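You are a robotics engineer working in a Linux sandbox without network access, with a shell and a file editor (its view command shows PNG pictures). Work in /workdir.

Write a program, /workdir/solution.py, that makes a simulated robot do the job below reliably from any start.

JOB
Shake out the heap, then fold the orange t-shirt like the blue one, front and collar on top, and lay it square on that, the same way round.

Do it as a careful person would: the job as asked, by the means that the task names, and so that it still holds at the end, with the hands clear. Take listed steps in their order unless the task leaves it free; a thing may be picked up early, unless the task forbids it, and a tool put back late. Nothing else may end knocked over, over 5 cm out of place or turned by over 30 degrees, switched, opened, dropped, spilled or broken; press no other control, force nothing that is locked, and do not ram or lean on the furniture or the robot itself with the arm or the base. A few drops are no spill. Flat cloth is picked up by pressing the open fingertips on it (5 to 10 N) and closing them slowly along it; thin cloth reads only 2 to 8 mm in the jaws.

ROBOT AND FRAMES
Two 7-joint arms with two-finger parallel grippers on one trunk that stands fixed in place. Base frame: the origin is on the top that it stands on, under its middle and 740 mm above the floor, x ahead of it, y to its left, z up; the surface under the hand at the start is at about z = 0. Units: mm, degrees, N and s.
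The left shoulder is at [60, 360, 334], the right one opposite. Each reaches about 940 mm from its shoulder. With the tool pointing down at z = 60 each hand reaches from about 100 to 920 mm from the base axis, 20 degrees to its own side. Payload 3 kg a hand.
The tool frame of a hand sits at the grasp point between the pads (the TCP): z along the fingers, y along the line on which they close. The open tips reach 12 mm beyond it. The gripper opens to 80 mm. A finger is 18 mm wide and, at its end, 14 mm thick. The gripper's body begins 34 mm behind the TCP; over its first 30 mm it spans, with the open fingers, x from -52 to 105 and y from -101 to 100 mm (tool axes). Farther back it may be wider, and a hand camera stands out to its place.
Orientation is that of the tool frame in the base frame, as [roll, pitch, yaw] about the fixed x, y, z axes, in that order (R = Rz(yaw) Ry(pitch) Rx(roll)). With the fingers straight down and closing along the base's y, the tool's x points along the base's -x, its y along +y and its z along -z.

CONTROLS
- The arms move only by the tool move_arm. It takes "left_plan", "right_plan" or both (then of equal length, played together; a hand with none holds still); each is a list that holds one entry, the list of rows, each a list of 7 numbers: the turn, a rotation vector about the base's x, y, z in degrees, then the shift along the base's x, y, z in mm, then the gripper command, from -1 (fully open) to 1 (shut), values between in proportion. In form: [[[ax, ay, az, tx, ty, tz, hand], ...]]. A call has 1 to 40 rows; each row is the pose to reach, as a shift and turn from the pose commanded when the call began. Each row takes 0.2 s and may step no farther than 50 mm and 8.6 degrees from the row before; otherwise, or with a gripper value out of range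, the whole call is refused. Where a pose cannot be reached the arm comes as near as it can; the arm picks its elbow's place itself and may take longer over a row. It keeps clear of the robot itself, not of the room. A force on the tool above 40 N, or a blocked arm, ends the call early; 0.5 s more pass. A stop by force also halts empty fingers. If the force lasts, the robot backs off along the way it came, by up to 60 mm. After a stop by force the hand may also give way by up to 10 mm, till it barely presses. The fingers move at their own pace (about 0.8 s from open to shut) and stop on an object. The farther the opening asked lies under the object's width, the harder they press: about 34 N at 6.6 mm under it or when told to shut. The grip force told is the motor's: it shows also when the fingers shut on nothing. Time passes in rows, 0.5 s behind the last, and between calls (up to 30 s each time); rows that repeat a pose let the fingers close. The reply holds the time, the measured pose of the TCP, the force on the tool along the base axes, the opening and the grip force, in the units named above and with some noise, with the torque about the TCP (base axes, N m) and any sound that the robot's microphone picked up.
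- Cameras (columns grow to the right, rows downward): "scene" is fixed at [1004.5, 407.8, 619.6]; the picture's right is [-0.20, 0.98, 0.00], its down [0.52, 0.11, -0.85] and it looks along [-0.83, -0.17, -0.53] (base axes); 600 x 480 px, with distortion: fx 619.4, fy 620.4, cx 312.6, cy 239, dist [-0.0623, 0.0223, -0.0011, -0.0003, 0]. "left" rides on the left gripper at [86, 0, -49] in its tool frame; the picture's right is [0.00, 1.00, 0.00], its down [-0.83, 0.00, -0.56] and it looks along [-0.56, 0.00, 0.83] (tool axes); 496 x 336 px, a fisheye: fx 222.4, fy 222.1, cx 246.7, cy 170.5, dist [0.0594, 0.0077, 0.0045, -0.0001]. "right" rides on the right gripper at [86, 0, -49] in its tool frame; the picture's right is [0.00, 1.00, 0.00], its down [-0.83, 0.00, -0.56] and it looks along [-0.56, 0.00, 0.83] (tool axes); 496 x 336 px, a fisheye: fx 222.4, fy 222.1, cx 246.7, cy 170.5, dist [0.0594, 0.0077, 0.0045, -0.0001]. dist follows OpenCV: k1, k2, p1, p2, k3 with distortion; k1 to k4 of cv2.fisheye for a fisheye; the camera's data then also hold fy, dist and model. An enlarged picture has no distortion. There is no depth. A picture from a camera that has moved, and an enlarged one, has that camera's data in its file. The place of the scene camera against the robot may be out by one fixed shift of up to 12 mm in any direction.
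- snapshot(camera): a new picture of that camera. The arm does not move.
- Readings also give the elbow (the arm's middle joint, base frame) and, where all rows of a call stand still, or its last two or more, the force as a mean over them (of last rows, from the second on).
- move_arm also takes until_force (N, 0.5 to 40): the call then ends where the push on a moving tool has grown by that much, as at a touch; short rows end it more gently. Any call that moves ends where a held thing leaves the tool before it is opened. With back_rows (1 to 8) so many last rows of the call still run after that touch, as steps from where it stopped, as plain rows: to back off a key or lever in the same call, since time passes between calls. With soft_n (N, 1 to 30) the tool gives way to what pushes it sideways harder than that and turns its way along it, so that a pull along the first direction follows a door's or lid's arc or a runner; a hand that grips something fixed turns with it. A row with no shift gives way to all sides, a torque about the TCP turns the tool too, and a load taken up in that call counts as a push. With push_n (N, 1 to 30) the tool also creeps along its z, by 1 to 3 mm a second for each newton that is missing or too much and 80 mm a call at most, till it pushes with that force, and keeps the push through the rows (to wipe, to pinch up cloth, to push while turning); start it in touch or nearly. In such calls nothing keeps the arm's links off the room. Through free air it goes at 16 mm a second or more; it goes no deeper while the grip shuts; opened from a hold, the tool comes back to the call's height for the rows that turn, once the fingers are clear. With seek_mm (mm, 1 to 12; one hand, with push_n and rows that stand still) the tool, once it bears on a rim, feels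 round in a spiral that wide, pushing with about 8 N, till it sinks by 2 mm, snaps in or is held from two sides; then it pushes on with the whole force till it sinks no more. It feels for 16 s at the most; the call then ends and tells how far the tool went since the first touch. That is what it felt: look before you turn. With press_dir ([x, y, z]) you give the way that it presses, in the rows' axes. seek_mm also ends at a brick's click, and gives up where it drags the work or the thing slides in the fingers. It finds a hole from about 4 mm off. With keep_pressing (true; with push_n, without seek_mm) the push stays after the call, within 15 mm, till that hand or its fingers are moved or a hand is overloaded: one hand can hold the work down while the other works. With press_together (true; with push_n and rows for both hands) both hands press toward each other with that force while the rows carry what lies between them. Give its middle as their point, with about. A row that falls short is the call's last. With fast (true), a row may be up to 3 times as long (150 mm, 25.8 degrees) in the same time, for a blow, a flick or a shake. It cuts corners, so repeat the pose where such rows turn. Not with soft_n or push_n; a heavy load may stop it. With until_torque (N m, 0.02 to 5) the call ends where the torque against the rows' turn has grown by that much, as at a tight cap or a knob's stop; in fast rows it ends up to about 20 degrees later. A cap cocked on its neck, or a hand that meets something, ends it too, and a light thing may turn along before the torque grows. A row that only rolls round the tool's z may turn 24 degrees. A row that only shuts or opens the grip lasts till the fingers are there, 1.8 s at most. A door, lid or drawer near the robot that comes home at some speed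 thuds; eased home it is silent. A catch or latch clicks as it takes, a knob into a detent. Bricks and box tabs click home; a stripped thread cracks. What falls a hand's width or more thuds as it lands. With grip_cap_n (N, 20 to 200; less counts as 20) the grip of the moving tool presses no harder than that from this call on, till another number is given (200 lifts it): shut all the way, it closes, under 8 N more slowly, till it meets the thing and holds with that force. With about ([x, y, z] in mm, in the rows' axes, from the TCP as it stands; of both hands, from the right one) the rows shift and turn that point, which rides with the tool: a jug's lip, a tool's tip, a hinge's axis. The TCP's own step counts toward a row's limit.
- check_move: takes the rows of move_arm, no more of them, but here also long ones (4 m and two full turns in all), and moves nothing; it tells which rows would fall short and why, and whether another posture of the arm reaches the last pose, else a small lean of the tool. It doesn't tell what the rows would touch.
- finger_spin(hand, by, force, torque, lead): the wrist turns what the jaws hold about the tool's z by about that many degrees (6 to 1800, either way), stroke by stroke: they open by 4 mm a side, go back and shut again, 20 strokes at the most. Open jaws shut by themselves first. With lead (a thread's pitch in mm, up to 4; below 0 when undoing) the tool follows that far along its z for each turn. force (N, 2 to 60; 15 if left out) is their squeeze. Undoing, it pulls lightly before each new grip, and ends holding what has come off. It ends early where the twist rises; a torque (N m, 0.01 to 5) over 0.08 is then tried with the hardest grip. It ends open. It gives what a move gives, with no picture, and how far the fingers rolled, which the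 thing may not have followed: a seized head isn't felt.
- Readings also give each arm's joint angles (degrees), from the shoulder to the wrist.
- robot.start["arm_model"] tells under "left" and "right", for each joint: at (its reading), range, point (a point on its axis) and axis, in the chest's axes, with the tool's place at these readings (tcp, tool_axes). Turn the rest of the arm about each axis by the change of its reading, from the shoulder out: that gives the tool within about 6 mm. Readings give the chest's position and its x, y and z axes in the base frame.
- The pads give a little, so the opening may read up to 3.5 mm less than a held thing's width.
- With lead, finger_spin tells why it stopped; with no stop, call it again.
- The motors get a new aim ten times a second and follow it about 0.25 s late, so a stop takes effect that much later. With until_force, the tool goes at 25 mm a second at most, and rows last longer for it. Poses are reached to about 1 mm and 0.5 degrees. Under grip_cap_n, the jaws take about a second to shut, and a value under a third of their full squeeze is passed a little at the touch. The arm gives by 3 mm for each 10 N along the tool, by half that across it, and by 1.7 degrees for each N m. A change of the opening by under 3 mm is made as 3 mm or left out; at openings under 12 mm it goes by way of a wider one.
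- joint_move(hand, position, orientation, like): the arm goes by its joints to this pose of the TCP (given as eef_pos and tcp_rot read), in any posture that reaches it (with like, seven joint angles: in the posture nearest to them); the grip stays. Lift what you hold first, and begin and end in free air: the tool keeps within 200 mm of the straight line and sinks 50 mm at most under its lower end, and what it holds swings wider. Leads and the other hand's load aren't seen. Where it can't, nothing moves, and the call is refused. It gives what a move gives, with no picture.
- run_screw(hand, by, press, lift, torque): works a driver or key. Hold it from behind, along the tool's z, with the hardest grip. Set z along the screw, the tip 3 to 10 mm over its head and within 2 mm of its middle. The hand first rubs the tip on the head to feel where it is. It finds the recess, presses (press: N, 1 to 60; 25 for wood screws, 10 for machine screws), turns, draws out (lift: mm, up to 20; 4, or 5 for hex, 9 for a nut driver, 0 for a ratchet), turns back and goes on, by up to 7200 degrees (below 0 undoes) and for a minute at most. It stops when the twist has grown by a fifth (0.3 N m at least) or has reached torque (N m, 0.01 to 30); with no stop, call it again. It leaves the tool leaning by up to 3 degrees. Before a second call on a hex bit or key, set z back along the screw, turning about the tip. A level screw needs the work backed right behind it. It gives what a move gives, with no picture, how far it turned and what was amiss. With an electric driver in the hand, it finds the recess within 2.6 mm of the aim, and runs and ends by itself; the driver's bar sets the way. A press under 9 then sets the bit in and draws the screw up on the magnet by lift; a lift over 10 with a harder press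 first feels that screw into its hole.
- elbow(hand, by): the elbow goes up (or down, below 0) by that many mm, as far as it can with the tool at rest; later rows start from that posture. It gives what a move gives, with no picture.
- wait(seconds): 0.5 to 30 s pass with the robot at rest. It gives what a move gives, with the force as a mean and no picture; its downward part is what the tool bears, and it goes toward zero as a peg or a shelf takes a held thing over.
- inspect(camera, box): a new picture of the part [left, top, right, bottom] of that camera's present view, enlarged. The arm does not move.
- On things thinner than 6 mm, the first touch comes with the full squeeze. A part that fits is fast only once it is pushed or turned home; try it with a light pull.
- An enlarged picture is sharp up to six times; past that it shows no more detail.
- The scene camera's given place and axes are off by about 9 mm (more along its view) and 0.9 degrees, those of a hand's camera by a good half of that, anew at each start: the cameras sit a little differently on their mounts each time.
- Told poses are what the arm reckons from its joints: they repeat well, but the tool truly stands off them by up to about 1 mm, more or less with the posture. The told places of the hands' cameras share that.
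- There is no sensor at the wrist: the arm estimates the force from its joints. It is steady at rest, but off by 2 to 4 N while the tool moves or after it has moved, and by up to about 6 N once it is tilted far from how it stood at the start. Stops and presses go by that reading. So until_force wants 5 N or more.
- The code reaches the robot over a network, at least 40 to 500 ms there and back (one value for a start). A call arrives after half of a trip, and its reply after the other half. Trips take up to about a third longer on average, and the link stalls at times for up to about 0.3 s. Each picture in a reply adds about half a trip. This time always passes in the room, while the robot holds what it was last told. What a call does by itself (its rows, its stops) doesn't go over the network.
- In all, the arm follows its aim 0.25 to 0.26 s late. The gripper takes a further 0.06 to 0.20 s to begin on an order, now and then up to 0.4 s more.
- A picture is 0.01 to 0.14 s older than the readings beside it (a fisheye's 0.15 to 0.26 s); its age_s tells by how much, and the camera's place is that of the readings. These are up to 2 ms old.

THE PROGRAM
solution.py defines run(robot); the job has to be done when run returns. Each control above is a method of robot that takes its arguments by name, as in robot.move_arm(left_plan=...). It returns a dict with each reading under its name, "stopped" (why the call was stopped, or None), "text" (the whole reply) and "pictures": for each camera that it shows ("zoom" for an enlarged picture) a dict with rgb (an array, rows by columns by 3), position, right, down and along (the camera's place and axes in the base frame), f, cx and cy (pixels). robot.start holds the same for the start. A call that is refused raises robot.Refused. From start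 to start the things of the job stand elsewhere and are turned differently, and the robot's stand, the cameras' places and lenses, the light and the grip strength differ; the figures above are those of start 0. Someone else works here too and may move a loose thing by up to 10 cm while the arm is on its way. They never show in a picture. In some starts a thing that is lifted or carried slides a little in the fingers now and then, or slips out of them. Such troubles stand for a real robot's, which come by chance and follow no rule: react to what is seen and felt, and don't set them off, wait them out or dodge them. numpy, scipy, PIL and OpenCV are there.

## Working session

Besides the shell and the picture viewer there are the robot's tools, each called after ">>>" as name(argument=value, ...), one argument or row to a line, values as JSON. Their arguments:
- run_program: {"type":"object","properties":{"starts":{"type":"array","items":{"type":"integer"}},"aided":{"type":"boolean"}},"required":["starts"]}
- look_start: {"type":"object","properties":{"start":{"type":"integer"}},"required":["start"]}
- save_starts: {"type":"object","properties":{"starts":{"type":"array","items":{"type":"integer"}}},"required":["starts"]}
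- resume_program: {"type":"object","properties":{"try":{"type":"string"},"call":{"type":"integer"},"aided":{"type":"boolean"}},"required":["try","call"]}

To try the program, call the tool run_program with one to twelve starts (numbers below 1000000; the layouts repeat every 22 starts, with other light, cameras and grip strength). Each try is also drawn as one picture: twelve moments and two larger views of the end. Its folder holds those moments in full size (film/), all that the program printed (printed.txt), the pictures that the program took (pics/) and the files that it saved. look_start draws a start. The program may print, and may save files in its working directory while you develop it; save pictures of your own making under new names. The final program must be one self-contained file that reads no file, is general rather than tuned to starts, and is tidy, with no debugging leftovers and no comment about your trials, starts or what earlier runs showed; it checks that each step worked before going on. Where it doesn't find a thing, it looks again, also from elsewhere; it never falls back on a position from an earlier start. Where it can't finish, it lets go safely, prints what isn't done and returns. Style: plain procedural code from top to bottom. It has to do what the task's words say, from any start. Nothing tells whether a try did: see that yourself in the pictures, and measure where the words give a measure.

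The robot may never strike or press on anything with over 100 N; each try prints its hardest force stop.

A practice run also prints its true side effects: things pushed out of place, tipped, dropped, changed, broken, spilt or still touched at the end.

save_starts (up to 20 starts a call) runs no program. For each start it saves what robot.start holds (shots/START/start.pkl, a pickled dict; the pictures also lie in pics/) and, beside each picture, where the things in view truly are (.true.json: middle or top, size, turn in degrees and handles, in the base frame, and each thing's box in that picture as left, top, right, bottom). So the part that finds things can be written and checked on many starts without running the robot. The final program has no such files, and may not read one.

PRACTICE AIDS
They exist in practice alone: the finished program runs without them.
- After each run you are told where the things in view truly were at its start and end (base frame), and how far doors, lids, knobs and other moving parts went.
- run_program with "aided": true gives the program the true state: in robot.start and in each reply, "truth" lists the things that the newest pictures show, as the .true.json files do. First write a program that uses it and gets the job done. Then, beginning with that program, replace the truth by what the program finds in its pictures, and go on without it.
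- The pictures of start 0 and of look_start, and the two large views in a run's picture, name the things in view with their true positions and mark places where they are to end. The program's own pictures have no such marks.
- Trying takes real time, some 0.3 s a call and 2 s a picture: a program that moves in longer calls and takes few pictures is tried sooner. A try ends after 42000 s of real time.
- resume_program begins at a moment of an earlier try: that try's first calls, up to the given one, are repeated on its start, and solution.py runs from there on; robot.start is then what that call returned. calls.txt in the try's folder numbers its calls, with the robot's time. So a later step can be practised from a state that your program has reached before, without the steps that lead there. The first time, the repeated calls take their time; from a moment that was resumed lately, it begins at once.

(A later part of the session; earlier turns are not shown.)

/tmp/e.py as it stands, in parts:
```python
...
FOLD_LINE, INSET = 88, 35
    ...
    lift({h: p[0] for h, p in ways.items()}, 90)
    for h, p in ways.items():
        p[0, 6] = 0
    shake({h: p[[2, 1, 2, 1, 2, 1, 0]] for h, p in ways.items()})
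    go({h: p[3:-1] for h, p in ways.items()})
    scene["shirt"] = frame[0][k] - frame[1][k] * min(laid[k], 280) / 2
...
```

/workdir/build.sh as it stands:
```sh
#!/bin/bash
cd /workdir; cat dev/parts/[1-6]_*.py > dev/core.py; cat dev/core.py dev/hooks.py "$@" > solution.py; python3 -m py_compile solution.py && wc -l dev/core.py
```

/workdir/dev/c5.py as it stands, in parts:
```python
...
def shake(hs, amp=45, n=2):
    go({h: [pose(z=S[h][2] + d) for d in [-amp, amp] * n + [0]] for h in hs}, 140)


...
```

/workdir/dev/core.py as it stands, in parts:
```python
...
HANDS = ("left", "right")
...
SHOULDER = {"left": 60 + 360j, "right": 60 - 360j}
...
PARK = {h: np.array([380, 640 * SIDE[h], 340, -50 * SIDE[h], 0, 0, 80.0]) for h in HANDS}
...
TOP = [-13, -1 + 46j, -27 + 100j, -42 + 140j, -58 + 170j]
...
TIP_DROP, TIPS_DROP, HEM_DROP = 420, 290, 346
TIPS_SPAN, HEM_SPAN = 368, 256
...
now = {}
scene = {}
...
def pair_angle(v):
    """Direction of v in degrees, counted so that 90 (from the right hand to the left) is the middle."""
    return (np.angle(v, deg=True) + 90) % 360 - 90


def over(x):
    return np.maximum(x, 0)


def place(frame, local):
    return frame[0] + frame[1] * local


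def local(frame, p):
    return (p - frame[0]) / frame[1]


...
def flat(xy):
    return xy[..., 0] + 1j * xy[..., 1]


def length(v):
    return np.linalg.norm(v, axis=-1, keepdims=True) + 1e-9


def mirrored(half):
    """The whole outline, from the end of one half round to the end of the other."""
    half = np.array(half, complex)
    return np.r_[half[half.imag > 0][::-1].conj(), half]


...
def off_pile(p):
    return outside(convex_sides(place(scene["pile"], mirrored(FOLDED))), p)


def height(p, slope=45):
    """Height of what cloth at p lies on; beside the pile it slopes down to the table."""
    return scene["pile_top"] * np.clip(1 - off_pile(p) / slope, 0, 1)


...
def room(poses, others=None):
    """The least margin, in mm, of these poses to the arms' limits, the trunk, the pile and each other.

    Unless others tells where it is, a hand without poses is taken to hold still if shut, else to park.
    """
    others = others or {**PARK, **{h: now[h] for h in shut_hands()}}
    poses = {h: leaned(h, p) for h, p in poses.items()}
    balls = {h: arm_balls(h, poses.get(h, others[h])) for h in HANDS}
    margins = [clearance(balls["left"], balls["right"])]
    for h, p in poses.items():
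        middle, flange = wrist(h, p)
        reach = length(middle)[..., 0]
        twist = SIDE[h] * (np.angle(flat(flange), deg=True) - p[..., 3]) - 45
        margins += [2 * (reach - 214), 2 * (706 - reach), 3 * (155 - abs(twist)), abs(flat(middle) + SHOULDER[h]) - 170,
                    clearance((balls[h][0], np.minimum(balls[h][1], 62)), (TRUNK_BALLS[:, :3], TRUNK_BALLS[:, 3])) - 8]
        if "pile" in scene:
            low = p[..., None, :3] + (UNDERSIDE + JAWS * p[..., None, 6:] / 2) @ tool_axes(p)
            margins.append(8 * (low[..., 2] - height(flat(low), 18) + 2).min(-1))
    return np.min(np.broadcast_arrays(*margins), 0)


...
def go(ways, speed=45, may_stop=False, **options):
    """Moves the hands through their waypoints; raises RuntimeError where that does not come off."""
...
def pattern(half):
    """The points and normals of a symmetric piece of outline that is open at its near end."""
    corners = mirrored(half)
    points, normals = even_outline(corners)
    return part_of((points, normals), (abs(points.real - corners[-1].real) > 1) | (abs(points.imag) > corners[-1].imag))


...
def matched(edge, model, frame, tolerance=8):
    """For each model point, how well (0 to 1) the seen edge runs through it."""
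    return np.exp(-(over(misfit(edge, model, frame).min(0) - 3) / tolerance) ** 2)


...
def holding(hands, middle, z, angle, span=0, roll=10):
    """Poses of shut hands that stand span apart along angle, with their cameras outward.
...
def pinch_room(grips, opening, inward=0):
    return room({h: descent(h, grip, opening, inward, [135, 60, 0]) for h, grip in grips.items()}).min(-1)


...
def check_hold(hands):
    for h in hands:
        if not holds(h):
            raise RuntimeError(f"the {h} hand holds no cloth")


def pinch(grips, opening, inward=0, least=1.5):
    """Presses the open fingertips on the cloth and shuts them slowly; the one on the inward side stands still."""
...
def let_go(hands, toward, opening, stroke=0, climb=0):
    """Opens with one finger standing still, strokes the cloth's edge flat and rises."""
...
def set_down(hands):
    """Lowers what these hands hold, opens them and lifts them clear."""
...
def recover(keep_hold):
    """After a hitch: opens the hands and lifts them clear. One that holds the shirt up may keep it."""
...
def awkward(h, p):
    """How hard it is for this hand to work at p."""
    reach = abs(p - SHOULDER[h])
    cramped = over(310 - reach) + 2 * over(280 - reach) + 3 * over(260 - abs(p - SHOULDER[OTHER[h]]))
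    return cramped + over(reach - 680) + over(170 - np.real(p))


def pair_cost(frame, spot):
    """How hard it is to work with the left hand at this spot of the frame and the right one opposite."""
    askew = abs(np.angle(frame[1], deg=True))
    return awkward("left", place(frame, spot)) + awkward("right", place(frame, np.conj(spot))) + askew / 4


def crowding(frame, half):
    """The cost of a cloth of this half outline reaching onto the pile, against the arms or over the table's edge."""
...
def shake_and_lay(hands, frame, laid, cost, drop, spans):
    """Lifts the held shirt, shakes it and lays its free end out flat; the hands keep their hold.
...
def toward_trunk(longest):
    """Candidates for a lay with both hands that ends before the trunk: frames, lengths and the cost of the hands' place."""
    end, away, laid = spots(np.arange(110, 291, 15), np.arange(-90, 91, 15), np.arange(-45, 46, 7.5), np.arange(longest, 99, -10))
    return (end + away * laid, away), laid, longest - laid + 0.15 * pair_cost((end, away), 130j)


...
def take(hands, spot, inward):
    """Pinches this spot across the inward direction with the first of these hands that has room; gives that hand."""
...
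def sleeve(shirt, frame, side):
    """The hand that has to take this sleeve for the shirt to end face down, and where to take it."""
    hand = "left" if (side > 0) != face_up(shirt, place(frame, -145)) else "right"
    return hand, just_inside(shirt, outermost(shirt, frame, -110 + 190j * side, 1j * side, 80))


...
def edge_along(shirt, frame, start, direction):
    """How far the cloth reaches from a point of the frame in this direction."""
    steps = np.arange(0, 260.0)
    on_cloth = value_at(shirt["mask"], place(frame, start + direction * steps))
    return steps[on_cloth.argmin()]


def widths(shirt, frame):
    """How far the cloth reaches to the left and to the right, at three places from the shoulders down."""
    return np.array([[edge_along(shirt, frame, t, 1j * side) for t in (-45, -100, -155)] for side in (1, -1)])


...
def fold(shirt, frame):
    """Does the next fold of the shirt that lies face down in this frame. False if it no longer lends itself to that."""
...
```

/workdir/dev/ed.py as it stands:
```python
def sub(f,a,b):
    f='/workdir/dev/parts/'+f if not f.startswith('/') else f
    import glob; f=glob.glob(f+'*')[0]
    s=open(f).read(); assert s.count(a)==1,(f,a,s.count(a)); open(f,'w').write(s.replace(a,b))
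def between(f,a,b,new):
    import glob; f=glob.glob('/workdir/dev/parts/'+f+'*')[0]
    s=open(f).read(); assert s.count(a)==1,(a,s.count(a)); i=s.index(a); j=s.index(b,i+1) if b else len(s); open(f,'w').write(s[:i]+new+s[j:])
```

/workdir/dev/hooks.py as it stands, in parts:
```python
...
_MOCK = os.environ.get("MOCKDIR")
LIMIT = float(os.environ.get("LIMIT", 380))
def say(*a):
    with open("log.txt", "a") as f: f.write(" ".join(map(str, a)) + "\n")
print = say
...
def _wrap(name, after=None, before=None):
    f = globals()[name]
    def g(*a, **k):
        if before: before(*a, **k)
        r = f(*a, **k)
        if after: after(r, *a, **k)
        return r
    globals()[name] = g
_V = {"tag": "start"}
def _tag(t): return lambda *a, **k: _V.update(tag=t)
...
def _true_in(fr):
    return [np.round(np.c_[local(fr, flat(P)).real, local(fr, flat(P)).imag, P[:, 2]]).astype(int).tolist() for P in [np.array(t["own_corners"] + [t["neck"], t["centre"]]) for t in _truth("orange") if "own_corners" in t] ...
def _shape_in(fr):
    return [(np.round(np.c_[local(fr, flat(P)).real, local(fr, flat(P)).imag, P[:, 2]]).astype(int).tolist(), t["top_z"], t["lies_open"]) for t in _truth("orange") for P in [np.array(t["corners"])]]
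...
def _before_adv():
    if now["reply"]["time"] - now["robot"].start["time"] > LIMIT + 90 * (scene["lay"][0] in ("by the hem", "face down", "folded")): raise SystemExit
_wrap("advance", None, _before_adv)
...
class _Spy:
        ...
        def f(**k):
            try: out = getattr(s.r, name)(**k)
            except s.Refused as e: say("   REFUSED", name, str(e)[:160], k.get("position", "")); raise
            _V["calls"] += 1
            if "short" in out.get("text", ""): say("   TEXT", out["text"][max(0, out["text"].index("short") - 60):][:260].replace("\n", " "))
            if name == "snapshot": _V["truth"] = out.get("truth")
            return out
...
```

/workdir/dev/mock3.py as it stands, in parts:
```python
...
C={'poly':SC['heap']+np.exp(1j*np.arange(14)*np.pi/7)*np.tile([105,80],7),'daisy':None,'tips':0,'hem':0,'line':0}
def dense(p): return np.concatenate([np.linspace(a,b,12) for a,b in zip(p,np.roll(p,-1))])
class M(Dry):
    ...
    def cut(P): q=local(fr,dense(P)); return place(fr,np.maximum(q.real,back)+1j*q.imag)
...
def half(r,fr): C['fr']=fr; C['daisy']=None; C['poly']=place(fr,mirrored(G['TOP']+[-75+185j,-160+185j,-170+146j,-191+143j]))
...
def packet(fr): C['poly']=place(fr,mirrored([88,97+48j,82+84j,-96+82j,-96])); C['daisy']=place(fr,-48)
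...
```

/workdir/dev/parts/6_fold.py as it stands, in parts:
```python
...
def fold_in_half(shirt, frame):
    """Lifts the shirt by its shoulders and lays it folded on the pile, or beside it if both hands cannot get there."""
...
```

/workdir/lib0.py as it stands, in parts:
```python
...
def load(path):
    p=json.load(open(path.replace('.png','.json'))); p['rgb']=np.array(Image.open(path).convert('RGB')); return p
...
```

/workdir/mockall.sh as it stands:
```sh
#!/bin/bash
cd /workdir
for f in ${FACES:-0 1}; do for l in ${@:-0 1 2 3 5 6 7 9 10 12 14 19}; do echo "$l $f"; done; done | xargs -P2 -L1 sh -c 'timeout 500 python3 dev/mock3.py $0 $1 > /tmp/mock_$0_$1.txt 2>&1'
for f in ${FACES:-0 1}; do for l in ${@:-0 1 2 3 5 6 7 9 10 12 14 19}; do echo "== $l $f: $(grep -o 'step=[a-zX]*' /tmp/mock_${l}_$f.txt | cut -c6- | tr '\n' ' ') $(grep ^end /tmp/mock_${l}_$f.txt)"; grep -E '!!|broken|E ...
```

```bash
cd /workdir && python3 - <<'E'
s=open('/tmp/e.py').read()
s=s.replace('''    for h, p in ways.items():
        p[0, 6] = 0
    shake({h: p[[2, 1, 2, 1, 2, 1, 0]] for h, p in ways.items()})
''','''    go({h: p[[2, 1] * 3 + [0] * 5] for h, p in ways.items()}, 135)
''')
s+='''
between('5_','def lay_by_hem','def take(',\'\'\'def hem_lays():
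    """Candidates for a lay by the hem: frames, lengths and costs. Only where room is short may the neck reach onto the pile."""
    frame, laid, cost = toward_trunk(HEM_DROP - 16)
    cost += crowding(frame, [-55, 8 + 72j, -35 + 195j, -90 + 230j, -170 + 195j, -250 + 145j]) + pair_cost(frame, -45 + 72j)
    cost += sum(np.minimum(*(awkward(h, place(frame, -102 + s)) for h in HANDS)) for s in (160j, -160j))
    return frame, laid, cost + 1.3 * over(30 - off_pile(frame[0])) + 1.5 * over(245 - laid)


def lay_by_hem(grips, inward):
    """Takes the hem's corners and lays the shirt out with its collar away from the robot.

    What finds no room before the trunk is laid back over the shirt.
    """
    pinch(grips, 30, inward)
    lay = shake_and_lay(HANDS, *hem_lays(), HEM_DROP, (HEM_SPAN, HEM_SPAN), 0.1)
    along = local(lay, flat(now["left"] + now["right"]) / 2).real
    rest = HEM_DROP + along
    if rest > 90:
        way = place(lay, along + (rest - 90) * np.array([0, 0.7, 1]))
        go(holding(HANDS, way, 45 + (rest - 90) * np.array([1, 0.7, 0]), pair_angle(1j * lay[1]), HEM_SPAN))
    set_down(HANDS)
    scene["lay"] = "by the hem", lay


\'\'\')
between('6_','def widths','def top_of',\'\'\'def widths(shirt, frame, places=(-60, -90, -120)):
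    """How far the cloth reaches to the left and to the right at these places of its length."""
    return np.array([[edge_along(shirt, frame, t, 1j * side) for t in places] for side in (1, -1)])


\'\'\')
between('6_','def fold_sleeve','def free_spot',\'\'\'def fold_side(shirt, frame, side, along, line, least):
    """Pinches the shirt's edge and turns it over onto the back, so that it folds at about this line.

    The pinch is set down no nearer to the middle than least. Where the hands have no room, it moves toward the collar.
    """
    inward, sweep = -1j * side * frame[1], np.linspace(0, np.pi, 7)[1:]
    choices = []
    for ahead in (0, 12, 24, 40, 60):
        edge = min(edge_along(shirt, frame, along + ahead, 1j * side), 200)
        start = place(frame, along + ahead + 1j * side * (edge - 32))
        for askew in (0, 15, 30, 50):
            goal = place(frame, along + ahead + askew + 1j * side * max(2 * line - edge - 10, least))
            p = start + (goal - start) * (1 - np.cos(sweep)) / 2
            z = np.interp(sweep, [0, np.pi], [18, 30]) + min(0.55 * abs(goal - start), 60) * np.sin(sweep)
            for h in HANDS:
                for angle in pair_angle(inward * np.array([1j, -1j])):
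                    grips, way = holding([h], start, 0, angle), holding([h], p, z, angle)
                    spare = min(pinch_room(grips, 28, inward), room(way).min(), 20)
                    effort = abs(angle - 90) / 50 + awkward(h, start) / 20 + abs(start - SHOULDER[h]) / 100
                    choices.append((spare - 5 * over(-spare) - effort - 0.6 * ahead - 0.4 * askew, spare, grips, way))
    _, spare, grips, way = max(choices, key=lambda c: c[0])
    if spare < -5:
        raise RuntimeError("the shirt's side is out of reach")
    pinch(grips, 28, inward)
    go(way)
    check_hold(grips)
    let_go(grips, inward, 30, 8, 15)


def s_way(frame, base, span):
    """The hands' way that lays the hanging shirt in this frame: hem first, then the chest back over it."""
    along = np.array([52, 52, -46, -114, -142, -112, -42, 12, 79 - INSET])
    z = np.array([405, 365, 295, 210, 165, 180, 160, 108, 40])
    origin, direction = np.asarray(frame[0])[..., None], np.asarray(frame[1])[..., None]
    spans = np.maximum(span + np.array([0, 0, 0, 0, 0, 3, 6, 10, 10]), 124)
    return holding(HANDS, origin + direction * along, z + base, pair_angle(direction / 1j), spans)


\'\'\')
sub('6_','np.clip(widths(shirt, frame)[:, :2].mean(1), 82, 98) - 14','np.clip(widths(shirt, frame, (-50, -65)).mean(1), 78, 98) - 15')
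sub('6_','min(INSET, 28), 1j','28, 1j')
between('6_','def fold(shirt','def folded_frame',\'\'\'def fold(shirt, frame):
    """Does the next fold of the shirt that lies face down in this frame. False if it no longer lends itself to that."""
    collar = pattern(TOP)
    in_place = matched(shirt["edge"], collar, frame)[abs(collar[0].imag) < 70].mean() > 0.4
    upper, lower = np.arange(-60, -131, -10), np.arange(-170, -150 - edge_along(shirt, frame, -150, -1), -5)
    sleeves, hem = widths(shirt, frame, upper), widths(shirt, frame, lower)
    scene["folds"] += 1
    if not in_place or sleeves.min() < 62 or lower.size < 4 or scene["folds"] > 6:
        return False
    limit = FOLD_LINE + 8 + 4 * scene["folds"]
    if sleeves.max() > limit + 20:
        steps = [(side, np.clip(upper[reach.argmax()] - 8, -100, -78), FOLD_LINE, 8)
                 for side, reach in zip((1, -1), sleeves) if reach.max() > limit + 20]
    elif hem.max() > limit - 4:
        steps = [(side, lower[reach.argmax()] + 8, FOLD_LINE - 8, 22) for side, reach in zip((1, -1), hem) if reach.max() > limit - 4]
    else:
        steps = [(side, upper[reach.argmax()], FOLD_LINE, 8) for side, reach in zip((1, -1), sleeves) if reach.max() > limit]
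    for step in steps:
        fold_side(shirt, frame, *step)
    if not steps:
        fold_in_half(shirt, frame)
    return True


\'\'\')
sub('6_',\'\'\'            recover(scene["hitches"] < 2)
\'\'\',\'\'\'            recover(scene["hitches"] < 2)
            if scene["hitches"] > 7:
                break
\'\'\')
H='/workdir/dev/hooks.py'
sub(H,'_wrap("fold_hem", None, _tag("half")); _wrap("fold_sleeve", None, _tag("sleeve")); _wrap("turn_over", None, _tag("folded"))','_wrap("fold_side", None, lambda sh, fr, side, along, *a: _V.update(tag="sleeve" if along > -140 else "corner")); _wrap("fold_in_half", None, _tag("folded"))')
sub(H,'widths(sh, fr).astype(int).tolist(), _true_in(fr), _shape_in(fr)))','widths(sh, fr, range(-60, -361, -30)).astype(int).tolist(), _true_in(fr)))')
sub('/workdir/dev/cheat.py','"turn_over"','"fold_in_half"')
M='/workdir/dev/mock3.py'
s=open(M).read(); i=s.index('def half('); j=s.index('def packet(')
s=s[:i]+\'\'\'def sleeve(r,shirt,frame,s,along,*a):
    q=local(C['fr'],dense(C['poly']) if len(C['poly'])<100 else C['poly']); lim=np.interp(q.real,[-330,-170],[135,88]) if along>-140 else 85
    C['poly']=place(C['fr'],q.real+1j*s*np.minimum(q.imag*s,lim))
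G['_wrap']('fold_side',sleeve)
\'\'\'+s[j:]
s=s.replace("C['poly']=cut(place(fr,mirrored(G['TOP']","back=max(back+10,-330); C['poly']=cut(place(fr,mirrored(G['TOP']").replace("drop,spans):","drop,spans,taut=0):")
open(M,'w').write(s)
sub(H,'cost, drop, spans):','cost, drop, spans, taut=0):')
'''
open('/tmp/e.py','w').write(s)
E
python3 /tmp/e.py && ./build.sh && cat > dev/t7.py <<'E'
# hem-lay choice per layout
import pickle,sys,numpy as np
G={}; exec(open('/workdir/dev/core.py').read(),G); globals().update(G)
SC=pickle.load(open('/workdir/dev/scenes.pkl','rb'))
now.update({h:PARK[h].copy() for h in HANDS})
for n in ('lift','go','check_hold'): G[n]=lambda *a,**k: None
K=[]; ch=G['cheapest']
G['cheapest']=lambda c,m: K.append(ch(c,m)) or K[-1]
for L in map(int,sys.argv[1:]):
    scene.update({k:v for k,v in SC[L].items()})
    frame,laid,cost=hem_lays()
    fr=shake_and_lay(HANDS,frame,laid,cost,HEM_DROP,(HEM_SPAN,HEM_SPAN),0.1); k=K[-1]
    print(L,'pile',np.round(scene['pile'][0]),round(np.angle(scene['pile'][1],deg=True)),'neck',np.round(fr[0]),round(np.angle(fr[1],deg=True)),'laid',laid[k],'end',np.round(place(fr,-laid[k])),'cost',round(cost[k]),'rank',(cost<cost[k]).sum(),'neck off',round(off_pile(fr[0])),'pinch off',off_pile(place(fr,np.array([-15+72j,-15-72j]))).round())
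E
python3 dev/t7.py $(seq 0 19)
```

```text
1217 dev/core.py
0 pile (534-1j) -134 neck (407+39j) 7 laid 300 end (110+0j) cost 98 rank 9 neck off 35 pinch off [103.  35.]
1 pile (186-559j) 148 neck (444-145j) -15 laid 330 end (125-60j) cost 72 rank 0 neck off 405 pinch off [468. 333.]
2 pile (313-495j) 133 neck (620-60j) 0 laid 330 end (290-60j) cost 4 rank 0 neck off 435 pinch off [471. 377.]
3 pile (393+16j) -119 neck (310+0j) 0 laid 200 end (110+0j) cost 413 rank 45 neck off -19 pinch off [32. 31.]
4 pile (626+109j) -140 neck (477+111j) 38 laid 330 end (215-90j) cost 19 rank 1 neck off 48 pinch off [100.  38.]
5 pile (513-10j) -142 neck (388+37j) 7 laid 280 end (110+0j) cost 120 rank 11 neck off 29 pinch off [100.  30.]
6 pile (512-5j) -124 neck (388-52j) -7 laid 280 end (110-15j) cost 118 rank 19 neck off 32 pinch off [39. 85.]
7 pile (431+0j) -137 neck (340+0j) 0 laid 230 end (110+0j) cost 246 rank 13 neck off -11 pinch off [43. 33.]Traceback (most recent call last):
  File "/workdir/dev/t7.py", line 10, in <module>
    scene.update({k:v for k,v in SC[L].items()})
                                 ~~^^^
KeyError: 8
```

```bash
cd /workdir && python3 -c "
import pickle; print(list(pickle.load(open('dev/scenes.pkl','rb'))))"; ls shots; python3 dev/t7.py 9 10 12 14 19; grep -n "scenes.pkl" dev/*.py | head
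```

```text
[0, 1, 2, 3, 5, 6, 7, 9, 10, 12, 14, 19, 4]
0
1
10
11
12
13
14
15
16
17
18
19
2
3
4
5
6
7
8
9
9 pile (420+41j) -153 neck (313+10j) 7 laid 190 end (125-15j) cost 351 rank 119 neck off 15 pinch off [34. 54.]
10 pile (581+296j) -96 neck (620-45j) 0 laid 330 end (290-45j) cost 2 rank 0 neck off 242 pinch off [172. 315.]
12 pile (415+56j) -127 neck (328+29j) 7 laid 220 end (110+0j) cost 351 rank 118 neck off -10 pinch off [31. 42.]
14 pile (488-22j) -135 neck (370+15j) 0 laid 260 end (110+15j) cost 142 rank 12 neck off 26 pinch off [90. 35.]
19 pile (525-6j) -131 neck (398+38j) 7 laid 290 end (110+0j) cost 108 rank 21 neck off 41 pinch off [107.  34.]
dev/mock2.py:7:SC=pickle.load(open('/workdir/dev/scenes.pkl','rb'))[L]
dev/mock3.py:10:SC=pickle.load(open('/workdir/dev/scenes.pkl','rb'))[L]
dev/t1.py:25:grid(ims,4); pickle.dump(SC,open('/workdir/dev/scenes.pkl','wb'))
dev/t3.py:3:SC=pickle.load(open('/workdir/dev/scenes.pkl','rb'))
dev/t7.py:4:SC=pickle.load(open('/workdir/dev/scenes.pkl','rb'))
dev/t8.py:5:SC=pickle.load(open('/workdir/dev/scenes.pkl','rb'))
```

```bash
cd /workdir && time FACES=0 ./mockall.sh
```

```text
== 0 0: start line line line tips tips hem sleeve corner folded  end t=245 c=132 real=13
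== 1 0: start line line line tips tips line tips tips hem sleeve corner folded carried  end t=303 c=161 real=14
== 2 0: start line line line tips tips line tips tips hem sleeve corner folded carried  end t=301 c=161 real=13
== 3 0: start line line line tips tips line tips tips hem sleeve corner folded carried  end t=317 c=168 real=14
!! call 41 gap 212 pole 2  row 0/7 ['right'] L12[365. 222. 163.] R0[200.  20. 104.] q3 [-11, 11]
!! call 42 gap 219 pole 2  row 6/7 ['right'] L12[365. 222. 163.] R0[198.  19.  83.] q3 [-11, 7]
!! call 66 gap 212 pole 2  row 0/7 ['right'] L12[365. 222. 163.] R0[200.  20. 104.] q3 [-18, 11]
!! call 67 gap 219 pole 2  row 6/7 ['right'] L12[365. 222. 163.] R0[198.  19.  83.] q3 [-18, 7]
== 5 0: start line line line tips tips line tips tips hem sleeve corner folded  end t=282 c=152 real=14
== 6 0: start line line line tips tips line tips tips hem sleeve corner folded  end t=288 c=155 real=14
== 7 0: start line line line tips tips hem sleeve corner folded  end t=251 c=135 real=12
== 9 0: start line line line tips tips hem sleeve corner folded  end t=246 c=133 real=13
!! call 92 gap 236 pole 4  row 5/7 ['left'] L4[114. -15.  83.] R28[  60. -360.   60.] q3 [8, 0]
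!! call 93 gap 200 pole 6  row 7/9 ['left'] L4[133. -55.  68.] R28[  60. -360.   60.] q3 [0, 0]
!! call 112 gap 1 pole 104  row 10/17 ['left', 'right'] L9[299.  52. 594.] R9[321. -62. 600.] q3 [30, 17]
== 10 0: start line line line tips tips hem sleeve corner folded carried  end t=265 c=141 real=13
== 12 0: start line line line tips tips line tips tips hem sleeve corner folded carried  end t=318 c=168 real=14
== 14 0: start line line line tips tips hem sleeve corner folded  end t=247 c=133 real=12
!! call 94 gap 137 pole 0  row 0/7 ['right'] L28[ 60. 360.  60.] R4[151. 127.  76.] q3 [0, 7]
== 19 0: start line line line tips tips hem sleeve corner folded  end t=245 c=132 real=12
real	1m24.885s
user	2m33.406s
sys	0m7.600s
```

```bash
cd /workdir && cat > dev/t11.py <<'E'
# S-lay room per layout, with the limiting margin
import pickle,sys,numpy as np
src=open('/workdir/dev/core.py').read().replace("    return np.min(np.broadcast_arrays(*margins), 0)","    now['m']=np.array(np.broadcast_arrays(*margins)); return np.min(np.broadcast_arrays(*margins), 0)")
SC=pickle.load(open('/workdir/dev/scenes.pkl','rb'))
names=['arms']+[h+x for h in 'LR' for x in ('near','far','twist','wristpole','trunk','pile')]
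for lim in (125,85):
  G={}; exec(src.replace('.real - 85)',f'.real - {lim})'),G); globals().update(G)
  now.update({h:PARK[h].copy() for h in HANDS})
  for L in SC:
    scene.update(SC[L]); out=[]
    for span in (130,146):
        w=s_way(scene['pile'],scene['pile_top'],span); r=room(w); m=now['m']; i,j=np.unravel_index(m.argmin(),m.shape); out.append(f"{r.min():.0f} {names[i]}@{j}")
    print(lim,L,np.round(scene['pile'][0]),round(np.angle(scene['pile'][1],deg=True)),out)
E
python3 dev/t11.py; grep -n "POLE" dev/kin.py
```

```text
125 0 (534-1j) -134 ['4 arms@1', '17 arms@1']
125 1 (186-559j) 148 ['-111 Lfar@4', '-101 Lfar@4']
125 2 (313-495j) 133 ['-145 Lfar@4', '-140 Lfar@4']
125 3 (393+16j) -119 ['-4 arms@8', '10 arms@8']
125 5 (513-10j) -142 ['18 arms@4', '31 arms@4']
125 6 (512-5j) -124 ['-11 arms@1', '3 arms@1']
125 7 (431+0j) -137 ['18 arms@8', '31 arms@8']
125 9 (420+41j) -153 ['26 arms@4', '39 arms@4']
125 10 (581+296j) -96 ['-147 Rfar@4', '-156 Rfar@4']
125 12 (415+56j) -127 ['12 arms@8', '25 arms@8']
125 14 (488-22j) -135 ['6 arms@8', '19 arms@8']
125 19 (525-6j) -131 ['-1 arms@1', '13 arms@1']
125 4 (626+109j) -140 ['9 arms@5', '22 arms@5']
85 0 (534-1j) -134 ['4 arms@1', '17 arms@1']
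85 1 (186-559j) 148 ['-111 Lfar@4', '-101 Lfar@4']
85 2 (313-495j) 133 ['-145 Lfar@4', '-140 Lfar@4']
85 3 (393+16j) -119 ['-10 arms@2', '-3 arms@2']
85 5 (513-10j) -142 ['18 arms@4', '31 arms@4']
85 6 (512-5j) -124 ['-11 arms@1', '3 arms@1']
85 7 (431+0j) -137 ['18 arms@8', '31 arms@8']
85 9 (420+41j) -153 ['26 arms@4', '39 arms@4']
85 10 (581+296j) -96 ['-147 Rfar@4', '-156 Rfar@4']
85 12 (415+56j) -127 ['-5 arms@1', '3 arms@1']
85 14 (488-22j) -135 ['6 arms@8', '19 arms@8']
85 19 (525-6j) -131 ['-1 arms@1', '13 arms@1']
85 4 (626+109j) -140 ['9 arms@5', '22 arms@5']
38:POLE=np.array([[0,0,z,55 if z<130 else 25] for z in range(30,900,30)],float)
```

```bash
cd /workdir && python3 - <<'E'
import sys; sys.path.insert(0,'/workdir/dev')
from ed import *
sub('6_','pair_angle(direction / 1j), spans)','pair_angle(direction / 1j), spans, 15)')
E
./build.sh; python3 dev/t11.py | tail -13
```

```text
1217 dev/core.py
85 0 (534-1j) -134 ['35 arms@8', '50 arms@8']
85 1 (186-559j) 148 ['-110 Lfar@4', '-100 Lfar@4']
85 2 (313-495j) 133 ['-145 Lfar@4', '-141 Lfar@4']
85 3 (393+16j) -119 ['6 arms@2', '14 arms@2']
85 5 (513-10j) -142 ['47 arms@8', '61 arms@8']
85 6 (512-5j) -124 ['24 arms@8', '38 arms@8']
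85 7 (431+0j) -137 ['46 arms@8', '60 arms@8']
85 9 (420+41j) -153 ['56 arms@4', '70 arms@4']
85 10 (581+296j) -96 ['-154 Rfar@4', '-163 Rfar@4']
85 12 (415+56j) -127 ['13 arms@1', '21 arms@1']
85 14 (488-22j) -135 ['36 arms@8', '50 arms@8']
85 19 (525-6j) -131 ['31 arms@8', '46 arms@8']
85 4 (626+109j) -140 ['33 Rfar@4', '31 Rfar@4']
```

```bash
cd /workdir && cat > build.sh <<'E'
#!/bin/bash
cd /workdir; cat dev/parts/[1-6]_*.py > dev/core.py
sed 's/^    return np.min(np.broadcast_arrays(\*margins), 0)/    now["m"] = [now.get("m", [0])[-1], (list(poses), np.array(np.broadcast_arrays(*margins)))]; return np.min(np.broadcast_arrays(*margins), 0)/' dev/core.py | cat - dev/hooks.py "$@" > solution.py; python3 -m py_compile solution.py && wc -l dev/core.py
E
cat >> dev/hooks.py <<'E'
_go = go
def go(*a, **k):
    try: return _go(*a, **k)
    except RuntimeError as e:
        if "no room" in str(e):
            hs, m = now["m"][0]; i, j = np.unravel_index(m.argmin(), m.shape)
            say("   NOROOM", (["arms"] + [h + x for h in hs for x in ("near", "far", "twist", "wristpole", "trunk", "pile")])[i], round(m.min()), f"row {j}/{m.shape[1]}", [f.name for f in traceback.extract_stack() if f.name not in ("g", "go")][-3:])
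        raise
E
cat > dev/once.py <<'E'
# practice only: stop after so many folds
FOLDS_WANTED = 1
_wrap("fold_in_half", lambda *a: _V.update(folds=_V.get("folds", 0) + 1))
def _enough(*a):
    if _V.get("folds", 0) >= FOLDS_WANTED: raise SystemExit
_wrap("spread_by_tip", None, _enough)
E
sed -i 's/"LIMIT", 380/"LIMIT", 400/; s/LIMIT + 90 \*/LIMIT + 140 */' dev/hooks.py
./build.sh dev/once.py && FACES=0 ./mockall.sh 0 1 3 4 7 9 14 19; cat /tmp/mock_7_0.txt | tail -32 | cut -c1-220
```

```text
1217 dev/core.py
== 0 0: start line line line tips tips hem sleeve corner folded  end t=245 c=132 real=13
== 1 0: start line line line tips tips line tips tips hem sleeve corner folded carried  end t=303 c=161 real=14
== 3 0: start line line line tips tips line tips tips hem sleeve corner folded  end t=295 c=158 real=14
!! call 41 gap 212 pole 2  row 0/7 ['right'] L12[365. 222. 163.] R0[200.  20. 104.] q3 [-11, 11]
!! call 42 gap 219 pole 2  row 6/7 ['right'] L12[365. 222. 163.] R0[198.  19.  83.] q3 [-11, 7]
!! call 66 gap 212 pole 2  row 0/7 ['right'] L12[365. 222. 163.] R0[200.  20. 104.] q3 [-18, 11]
!! call 67 gap 219 pole 2  row 6/7 ['right'] L12[365. 222. 163.] R0[198.  19.  83.] q3 [-18, 7]
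== 4 0:  end t=5 c=3 real=0
KeyError: 'camera_error'
== 7 0: start line line line tips tips hem sleeve corner folded  end t=251 c=135 real=12
== 9 0: start line line line tips tips hem sleeve corner folded  end t=246 c=133 real=12
!! call 92 gap 236 pole 4  row 5/7 ['left'] L4[114. -15.  83.] R28[  60. -360.   60.] q3 [8, 0]
!! call 93 gap 200 pole 6  row 7/9 ['left'] L4[133. -55.  68.] R28[  60. -360.   60.] q3 [0, 0]
== 14 0: start line line line tips tips hem sleeve corner folded  end t=248 c=133 real=12
!! call 94 gap 137 pole 0  row 0/7 ['right'] L28[ 60. 360.  60.] R4[151. 127.  76.] q3 [0, 7]
== 19 0: start line line line tips tips hem sleeve corner folded  end t=245 c=132 real=12
   laid tips (300,0)@0 t=115 c=63 l[110, 130, 100, -90, 27, -12] op 5 r[110, -130, 100, 90, 27, 12] op 5
L6 t=122 c=68 real=8 step=tips mid (179,-0) area 70 print 0 whole True held []
   fit 70 1.00 (301,0)@0
   pinch t=138 c=75 l[262, 123, 14, -90, 0, 0] op 5 r[261, -124, 14, 90, 0, 0] op 5 [z15.4 F0 5] [z15.4 F0 5]
   laid hem (340,0)@0 t=146 c=78 l[110, 128, 139, -90, 27, -12] op 5 r[110, -128, 139, 90, 27, 12] op 5
L7 t=154 c=84 real=9 step=hem mid (200,0) area 83 print 0 whole True held []
   fit 87 1.00 (342,0)@-0
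   top (2,0)@-0 True [[172, 187, 187], [172, 187, 187]]
   widths [[172, 187, 187, 187, 149, 146, 146, 146, 0, 0, 0], [172, 187, 187, 187, 147, 147, 147, 147, 0, 0, 0]] []
   pinch t=163 c=88 l[254, 155, 16, 0, 8, 0] op 5 [z16.6 F0 5]
   release t=165 c=89 l[254, 8, 30, 0, 0, 0] op 5
   pinch t=177 c=95 r[254, -155, 16, 180, 8, 0] op 5 [z16.6 F0 5]
   release t=179 c=96 r[254, -8, 30, 180, 0, 0] op 5
L8 t=186 c=101 real=10 step=sleeve mid (195,-0) area 50 print 0 whole True held []
   widths [[89, 92, 89, 89, 92, 101, 109, 119, 0, 0, 0], [89, 92, 92, 89, 92, 102, 110, 120, 0, 0, 0]] []
   pinch t=195 c=105 l[104, 77, 16, -180, 12, 0] op 5 [z17.2 F0 5]
   release t=197 c=106 l[104, 41, 30, -180, 27, -13] op 5
   pinch t=209 c=112 r[104, -78, 16, 180, 12, 0] op 5 [z17.2 F0 5]
   release t=211 c=113 r[104, -40, 30, 180, 27, 13] op 5
L9 t=218 c=118 real=11 step=corner mid (201,0) area 46 print 0 whole True held []
   widths [[89, 87, 87, 89, 87, 89, 86, 86, 0, 0, 0], [89, 87, 87, 87, 87, 87, 87, 87, 0, 0, 0]] []
   pinch t=234 c=125 l[294, 73, 14, -90, 0, 0] op 5 r[295, -73, 14, 90, 0, 0] op 5 [z15.4 F0 5] [z15.4 F0 5]
   hang []
   pile (431,0)@-137 []
   release t=244 c=130 l[346, 27, 81, -47, -10, 11] op 5 r[453, -87, 81, 133, 10, -11] op 5
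L10 t=251 c=135 real=12 step=folded mid (433,1) area 32 print 5981 whole True held []
   folded ('(-1,0)@0', 1) size 199 174
   true [] [] (431,0)@-137
   shape []
The orange t-shirt lies folded on the blue one.
end t=251 c=135 real=12
```

```bash
cd /workdir && cat /tmp/mock_4_0.txt | cut -c1-220; grep -n "def survey" -A12 dev/cal.py
```

```text
ow["dice"].uniform(-12, 12) if "camera_error" in scene else 0)
                     ~~~~~~^^^^^^^^^^^^^^^^^^^^^^^^^^^^^^^^^^^^^^^^^^^^^^^^^^^^^^^^^^^^^^^^
  File "solution.py", line 1235, in g
    r = f(*a, **k)
  File "solution.py", line 624, in survey
    pictures += snap(HANDS)
                ~~~~^^^^^^^
  File "solution.py", line 616, in snap
    return [{**now["robot"].snapshot(camera=h)["pictures"][h], "hand": h} for h in hands]
               ~~~~~~~~~~~~~~~~~~~~~^^^^^^^^^^
  File "solution.py", line 1334, in f
    try: out = getattr(s.r, name)(**k)
               ~~~~~~~~~~~~~~~~~~^^^^^
  File "/workdir/dev/mock3.py", line 26, in snapshot
    q=G['corrected']({**p,'hand':camera})
  File "solution.py", line 313, in corrected
    error, axes = scene["camera_error"][HANDS.index(picture["hand"])], camera_axes(picture)
                  ~~~~~^^^^^^^^^^^^^^^^
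KeyError: 'camera_error'

end t=5 c=3 real=0

60:def survey(s):
61-    return [("left" if "left" in f else "right", load(f)) for f in sorted(glob.glob(f'/workdir/runs/007_start{s}/pics/*.png'))[3:]]
62-
63-if __name__ == "__main__":
64-    from lib0 import topview
65-    for s in [0,1,2,3,5,6,7,9,10,12,14,19]:
66-        pics = survey(s); t = time.time()
67-        x, info = calibrate(pics)
68-        T = {t['name']: t for c in ['scene','left','right'] for t in json.load(open(f'/workdir/shots/{s}/pics/000_{c}.true.json'))['things']}
69-        c = T['folded blue t-shirt']['centre']
70-        out = []
71-        for use in (0, 1):
72-            C = []
```

>>> run_program(
  starts=[176,177,179,180,183,206,185,187,190,213,193,195],
  aided=true,
)

```text
start 176: the program ran to its end; ended at 534 s after 214 calls; force stops 0; side effects: none; picture: runs/038_start176/film.png
truly, at the start (base frame, mm): orange t-shirt middle [400.0, 246.0, 33.0], its own corners (two of the hem, then the upper outer ends) [[334.0, 166.0, 3.0], [413.0, 207.0, 1.0], [496.0, 218.0, 4.0], [322.0, 308.0, 1.0]], the middle of its top edge [459.0, 328.0, 11.0], 23% lying open; folded blue t-shirt middle [537.0, -4.0, 30.0], turned 136.0 degrees; folded yellow t-shirt middle [536.0, -12.0, 10.0], turned 133.0 degrees
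truly, at the end (base frame, mm): orange t-shirt middle [276.0, -11.0, 12.0], its own corners (two of the hem, then the upper outer ends) [[171.0, 154.0, 15.0], [282.0, 81.0, 9.0], [395.0, 10.0, 1.0], [159.0, -140.0, 23.0]], the middle of its top edge [328.0, -158.0, 2.0], 55% lying open; folded blue t-shirt middle [537.0, -4.0, 30.0], turned 136.0 degrees; folded yellow t-shirt middle [536.0, -12.0, 10.0], turned 133.0 degrees

start 177: the program ran to its end; ended at 545 s after 211 calls; force stops 0; side effects: none; picture: runs/038_start177/film.png
truly, at the start (base frame, mm): orange t-shirt middle [390.0, -398.0, 33.0], its own corners (two of the hem, then the upper outer ends) [[303.0, -340.0, 3.0], [352.0, -414.0, 1.0], [372.0, -496.0, 4.0], [444.0, -313.0, 1.0]], the middle of its top edge [478.0, -447.0, 11.0], 23% lying open; folded blue t-shirt middle [181.0, -566.0, 30.0], turned 58.0 degrees; folded yellow t-shirt middle [171.0, -570.0, 10.0], turned 56.0 degrees
truly, at the end (base frame, mm): orange t-shirt middle [258.0, -91.0, 10.0], its own corners (two of the hem, then the upper outer ends) [[141.0, -151.0, 2.0], [118.0, -34.0, 12.0], [347.0, -87.0, 14.0], [330.0, -154.0, 25.0]], the middle of its top edge [417.0, -157.0, 8.0], 49% lying open; folded blue t-shirt middle [181.0, -566.0, 30.0], turned 58.0 degrees; canning board middle [192.0, -204.0, -271.0], turned 135.0 degrees; folded yellow t-shirt middle [171.0, -570.0, 10.0], turned 56.0 degrees

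start 179: the program ran to its end; ended at 341 s after 143 calls; force stops 0; side effects: none; picture: runs/038_start179/film.png
truly, at the start (base frame, mm): orange t-shirt middle [188.0, 156.0, 33.0], its own corners (two of the hem, then the upper outer ends) [[152.0, 58.0, 3.0], [213.0, 123.0, 1.0], [288.0, 161.0, 4.0], [93.0, 189.0, 1.0]], the middle of its top edge [216.0, 253.0, 11.0], 23% lying open; folded blue t-shirt middle [394.0, 12.0, 30.0], turned 151.0 degrees; folded yellow t-shirt middle [398.0, 2.0, 10.0], turned 148.0 degrees
truly, at the end (base frame, mm): orange t-shirt middle [403.0, 42.0, 62.0], its own corners (two of the hem, then the upper outer ends) [[405.0, 73.0, 45.0], [414.0, 54.0, 67.0], [373.0, 8.0, 56.0], [348.0, -6.0, 51.0]], the middle of its top edge [354.0, -23.0, 52.0], 23% lying open; folded blue t-shirt middle [394.0, 12.0, 30.0], turned 151.0 degrees

start 180: the program ran to its end; ended at 456 s after 177 calls; force stops 0; side effects: none; picture: runs/038_start180/film.png
truly, at the start (base frame, mm): orange t-shirt middle [446.0, 289.0, 33.0], its own corners (two of the hem, then the upper outer ends) [[402.0, 195.0, 3.0], [469.0, 254.0, 1.0], [546.0, 286.0, 4.0], [354.0, 329.0, 1.0]], the middle of its top edge [483.0, 383.0, 11.0], 23% lying open; folded blue t-shirt middle [629.0, 104.0, 30.0], turned 130.0 degrees; folded yellow t-shirt middle [628.0, 97.0, 10.0], turned 128.0 degrees
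truly, at the end (base frame, mm): orange t-shirt middle [381.0, 8.0, 13.0], its own corners (two of the hem, then the upper outer ends) [[280.0, 146.0, 10.0], [445.0, 154.0, 2.0], [465.0, 17.0, 1.0], [239.0, -130.0, 3.0]], the middle of its top edge [414.0, -112.0, 2.0], 54% lying open; folded blue t-shirt middle [629.0, 104.0, 30.0], turned 130.0 degrees; folded yellow t-shirt middle [628.0, 97.0, 10.0], turned 128.0 degrees

start 183: the program ran to its end; ended at 546 s after 233 calls; force stops 0; side effects: none; picture: runs/038_start183/film.png
truly, at the start (base frame, mm): orange t-shirt middle [332.0, 256.0, 33.0], its own corners (two of the hem, then the upper outer ends) [[314.0, 154.0, 3.0], [362.0, 228.0, 1.0], [429.0, 280.0, 4.0], [232.0, 271.0, 1.0]], the middle of its top edge [341.0, 357.0, 11.0], 23% lying open; folded blue t-shirt middle [431.0, -2.0, 30.0], turned 134.0 degrees; folded yellow t-shirt middle [431.0, -10.0, 10.0], turned 131.0 degrees
truly, at the end (base frame, mm): orange t-shirt middle [435.0, 6.0, 54.0], its own corners (two of the hem, then the upper outer ends) [[431.0, -120.0, 48.0], [344.0, 23.0, 46.0], [407.0, -23.0, 53.0], [427.0, -18.0, 46.0]], the middle of its top edge [378.0, -70.0, 59.0], 33% lying open; folded blue t-shirt middle [431.0, -2.0, 30.0], turned 134.0 degrees; folded yellow t-shirt middle [431.0, -10.0, 10.0], turned 131.0 degrees

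start 206: the program ran to its end; ended at 411 s after 167 calls; force stops 0; side effects: none; picture: runs/038_start206/film.png
truly, at the start (base frame, mm): orange t-shirt middle [369.0, 369.0, 33.0], its own corners (two of the hem, then the upper outer ends) [[306.0, 287.0, 3.0], [384.0, 330.0, 1.0], [466.0, 344.0, 4.0], [289.0, 429.0, 1.0]], the middle of its top edge [426.0, 453.0, 11.0], 23% lying open; folded blue t-shirt middle [547.0, 167.0, 30.0], turned 141.0 degrees; folded yellow t-shirt middle [549.0, 157.0, 10.0], turned 138.0 degrees
truly, at the end (base frame, mm): orange t-shirt middle [317.0, -14.0, 15.0], its own corners (two of the hem, then the upper outer ends) [[481.0, -104.0, 9.0], [398.0, 166.0, 11.0], [206.0, 131.0, 18.0], [308.0, -186.0, 22.0]], the middle of its top edge [345.0, -20.0, 30.0], 52% lying open; folded blue t-shirt middle [547.0, 167.0, 30.0], turned 141.0 degrees; folded yellow t-shirt middle [549.0, 157.0, 10.0], turned 138.0 degrees

start 185: the program ran to its end; ended at 629 s after 280 calls; force stops 0; side effects: none; picture: runs/038_start185/film.png
truly, at the start (base frame, mm): orange t-shirt middle [316.0, 286.0, 33.0], its own corners (two of the hem, then the upper outer ends) [[266.0, 194.0, 3.0], [336.0, 249.0, 1.0], [416.0, 276.0, 4.0], [227.0, 332.0, 1.0]], the middle of its top edge [358.0, 377.0, 11.0], 23% lying open; folded blue t-shirt middle [419.0, 40.0, 30.0], turned 118.0 degrees; folded yellow t-shirt middle [419.0, 35.0, 10.0], turned 115.0 degrees
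truly, at the end (base frame, mm): orange t-shirt middle [157.0, -58.0, 18.0], its own corners (two of the hem, then the upper outer ends) [[241.0, 61.0, 2.0], [116.0, 99.0, 20.0], [281.0, -44.0, 1.0], [195.0, -168.0, 19.0]], the middle of its top edge [190.0, -138.0, 29.0], 37% lying open; folded blue t-shirt middle [419.0, 40.0, 30.0], turned 118.0 degrees; folded yellow t-shirt middle [419.0, 35.0, 10.0], turned 115.0 degrees

start 187: the program ran to its end; ended at 334 s after 150 calls; force stops 0; side effects: none; picture: runs/038_start187/film.png
truly, at the start (base frame, mm): orange t-shirt middle [414.0, 277.0, 33.0], its own corners (two of the hem, then the upper outer ends) [[357.0, 190.0, 3.0], [431.0, 239.0, 1.0], [513.0, 259.0, 4.0], [330.0, 331.0, 1.0]], the middle of its top edge [464.0, 365.0, 11.0], 23% lying open; folded blue t-shirt middle [605.0, 92.0, 30.0], turned 141.0 degrees; folded yellow t-shirt middle [607.0, 83.0, 10.0], turned 139.0 degrees
truly, at the end (base frame, mm): orange t-shirt middle [607.0, 97.0, 57.0], its own corners (two of the hem, then the upper outer ends) [[556.0, 47.0, 53.0], [533.0, 50.0, 51.0], [552.0, 120.0, 58.0], [645.0, 36.0, 51.0]], the middle of its top edge [545.0, 23.0, 65.0], 24% lying open; folded blue t-shirt middle [605.0, 92.0, 30.0], turned 141.0 degrees

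start 190: the program ran to its end; ended at 406 s after 184 calls; force stops 0; side effects: none; picture: runs/038_start190/film.png
truly, at the start (base frame, mm): orange t-shirt middle [321.0, 176.0, 33.0], its own corners (two of the hem, then the upper outer ends) [[246.0, 104.0, 3.0], [329.0, 135.0, 1.0], [413.0, 136.0, 4.0], [250.0, 247.0, 1.0]], the middle of its top edge [389.0, 250.0, 11.0], 23% lying open; folded blue t-shirt middle [488.0, -26.0, 30.0], turned 135.0 degrees; folded yellow t-shirt middle [488.0, -34.0, 10.0], turned 133.0 degrees
truly, at the end (base frame, mm): orange t-shirt middle [236.0, 56.0, 17.0], its own corners (two of the hem, then the upper outer ends) [[117.0, -87.0, 16.0], [306.0, -64.0, 11.0], [269.0, 212.0, 11.0], [357.0, 53.0, 2.0]], the middle of its top edge [189.0, 187.0, 15.0], 38% lying open; folded blue t-shirt middle [488.0, -26.0, 30.0], turned 135.0 degrees; folded yellow t-shirt middle [488.0, -34.0, 10.0], turned 133.0 degrees

start 213: the program ran to its end; ended at 458 s after 174 calls; force stops 0; side effects: none; picture: runs/038_start213/film.png
truly, at the start (base frame, mm): orange t-shirt middle [310.0, 314.0, 33.0], its own corners (two of the hem, then the upper outer ends) [[241.0, 237.0, 3.0], [321.0, 275.0, 1.0], [405.0, 282.0, 4.0], [234.0, 380.0, 1.0]], the middle of its top edge [373.0, 394.0, 11.0], 23% lying open; folded blue t-shirt middle [465.0, 72.0, 30.0], turned 132.0 degrees; folded yellow t-shirt middle [464.0, 65.0, 10.0], turned 129.0 degrees
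truly, at the end (base frame, mm): orange t-shirt middle [261.0, -66.0, 12.0], its own corners (two of the hem, then the upper outer ends) [[302.0, 111.0, 5.0], [439.0, -110.0, 2.0], [284.0, -219.0, 4.0], [104.0, 20.0, 2.0]], the middle of its top edge [247.0, -65.0, 2.0], 52% lying open; folded blue t-shirt middle [465.0, 72.0, 30.0], turned 132.0 degrees; folded yellow t-shirt middle [464.0, 65.0, 10.0], turned 129.0 degrees

start 193: the program ran to its end; ended at 454 s after 184 calls; force stops 0; side effects: none; picture: runs/038_start193/film.png
truly, at the start (base frame, mm): orange t-shirt middle [537.0, -342.0, 33.0], its own corners (two of the hem, then the upper outer ends) [[450.0, -286.0, 3.0], [499.0, -360.0, 1.0], [520.0, -441.0, 4.0], [590.0, -257.0, 1.0]], the middle of its top edge [625.0, -391.0, 11.0], 23% lying open; folded blue t-shirt middle [363.0, -539.0, 30.0], turned 47.0 degrees; folded yellow t-shirt middle [354.0, -538.0, 10.0], turned 44.0 degrees
truly, at the end (base frame, mm): orange t-shirt middle [349.0, -24.0, 12.0], its own corners (two of the hem, then the upper outer ends) [[475.0, -161.0, 5.0], [485.0, 113.0, 10.0], [274.0, 140.0, 7.0], [281.0, -177.0, 12.0]], the middle of its top edge [367.0, -29.0, 15.0], 54% lying open; folded blue t-shirt middle [363.0, -539.0, 30.0], turned 47.0 degrees; folded yellow t-shirt middle [354.0, -538.0, 10.0], turned 44.0 degrees

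start 195: the program ran to its end; ended at 445 s after 173 calls; force stops 0; side effects: none; picture: runs/038_start195/film.png
truly, at the start (base frame, mm): orange t-shirt middle [345.0, 123.0, 33.0], its own corners (two of the hem, then the upper outer ends) [[270.0, 50.0, 3.0], [353.0, 82.0, 1.0], [437.0, 84.0, 4.0], [273.0, 193.0, 1.0]], the middle of its top edge [412.0, 198.0, 11.0], 23% lying open; folded blue t-shirt middle [527.0, -8.0, 30.0], turned 139.0 degrees; folded yellow t-shirt middle [527.0, -16.0, 10.0], turned 136.0 degrees
truly, at the end (base frame, mm): orange t-shirt middle [528.0, -2.0, 55.0], its own corners (two of the hem, then the upper outer ends) [[488.0, -62.0, 50.0], [417.0, -3.0, 46.0], [528.0, 17.0, 54.0], [509.0, -59.0, 51.0]], the middle of its top edge [445.0, -71.0, 43.0], 30% lying open; folded blue t-shirt middle [527.0, -8.0, 30.0], turned 139.0 degrees
```

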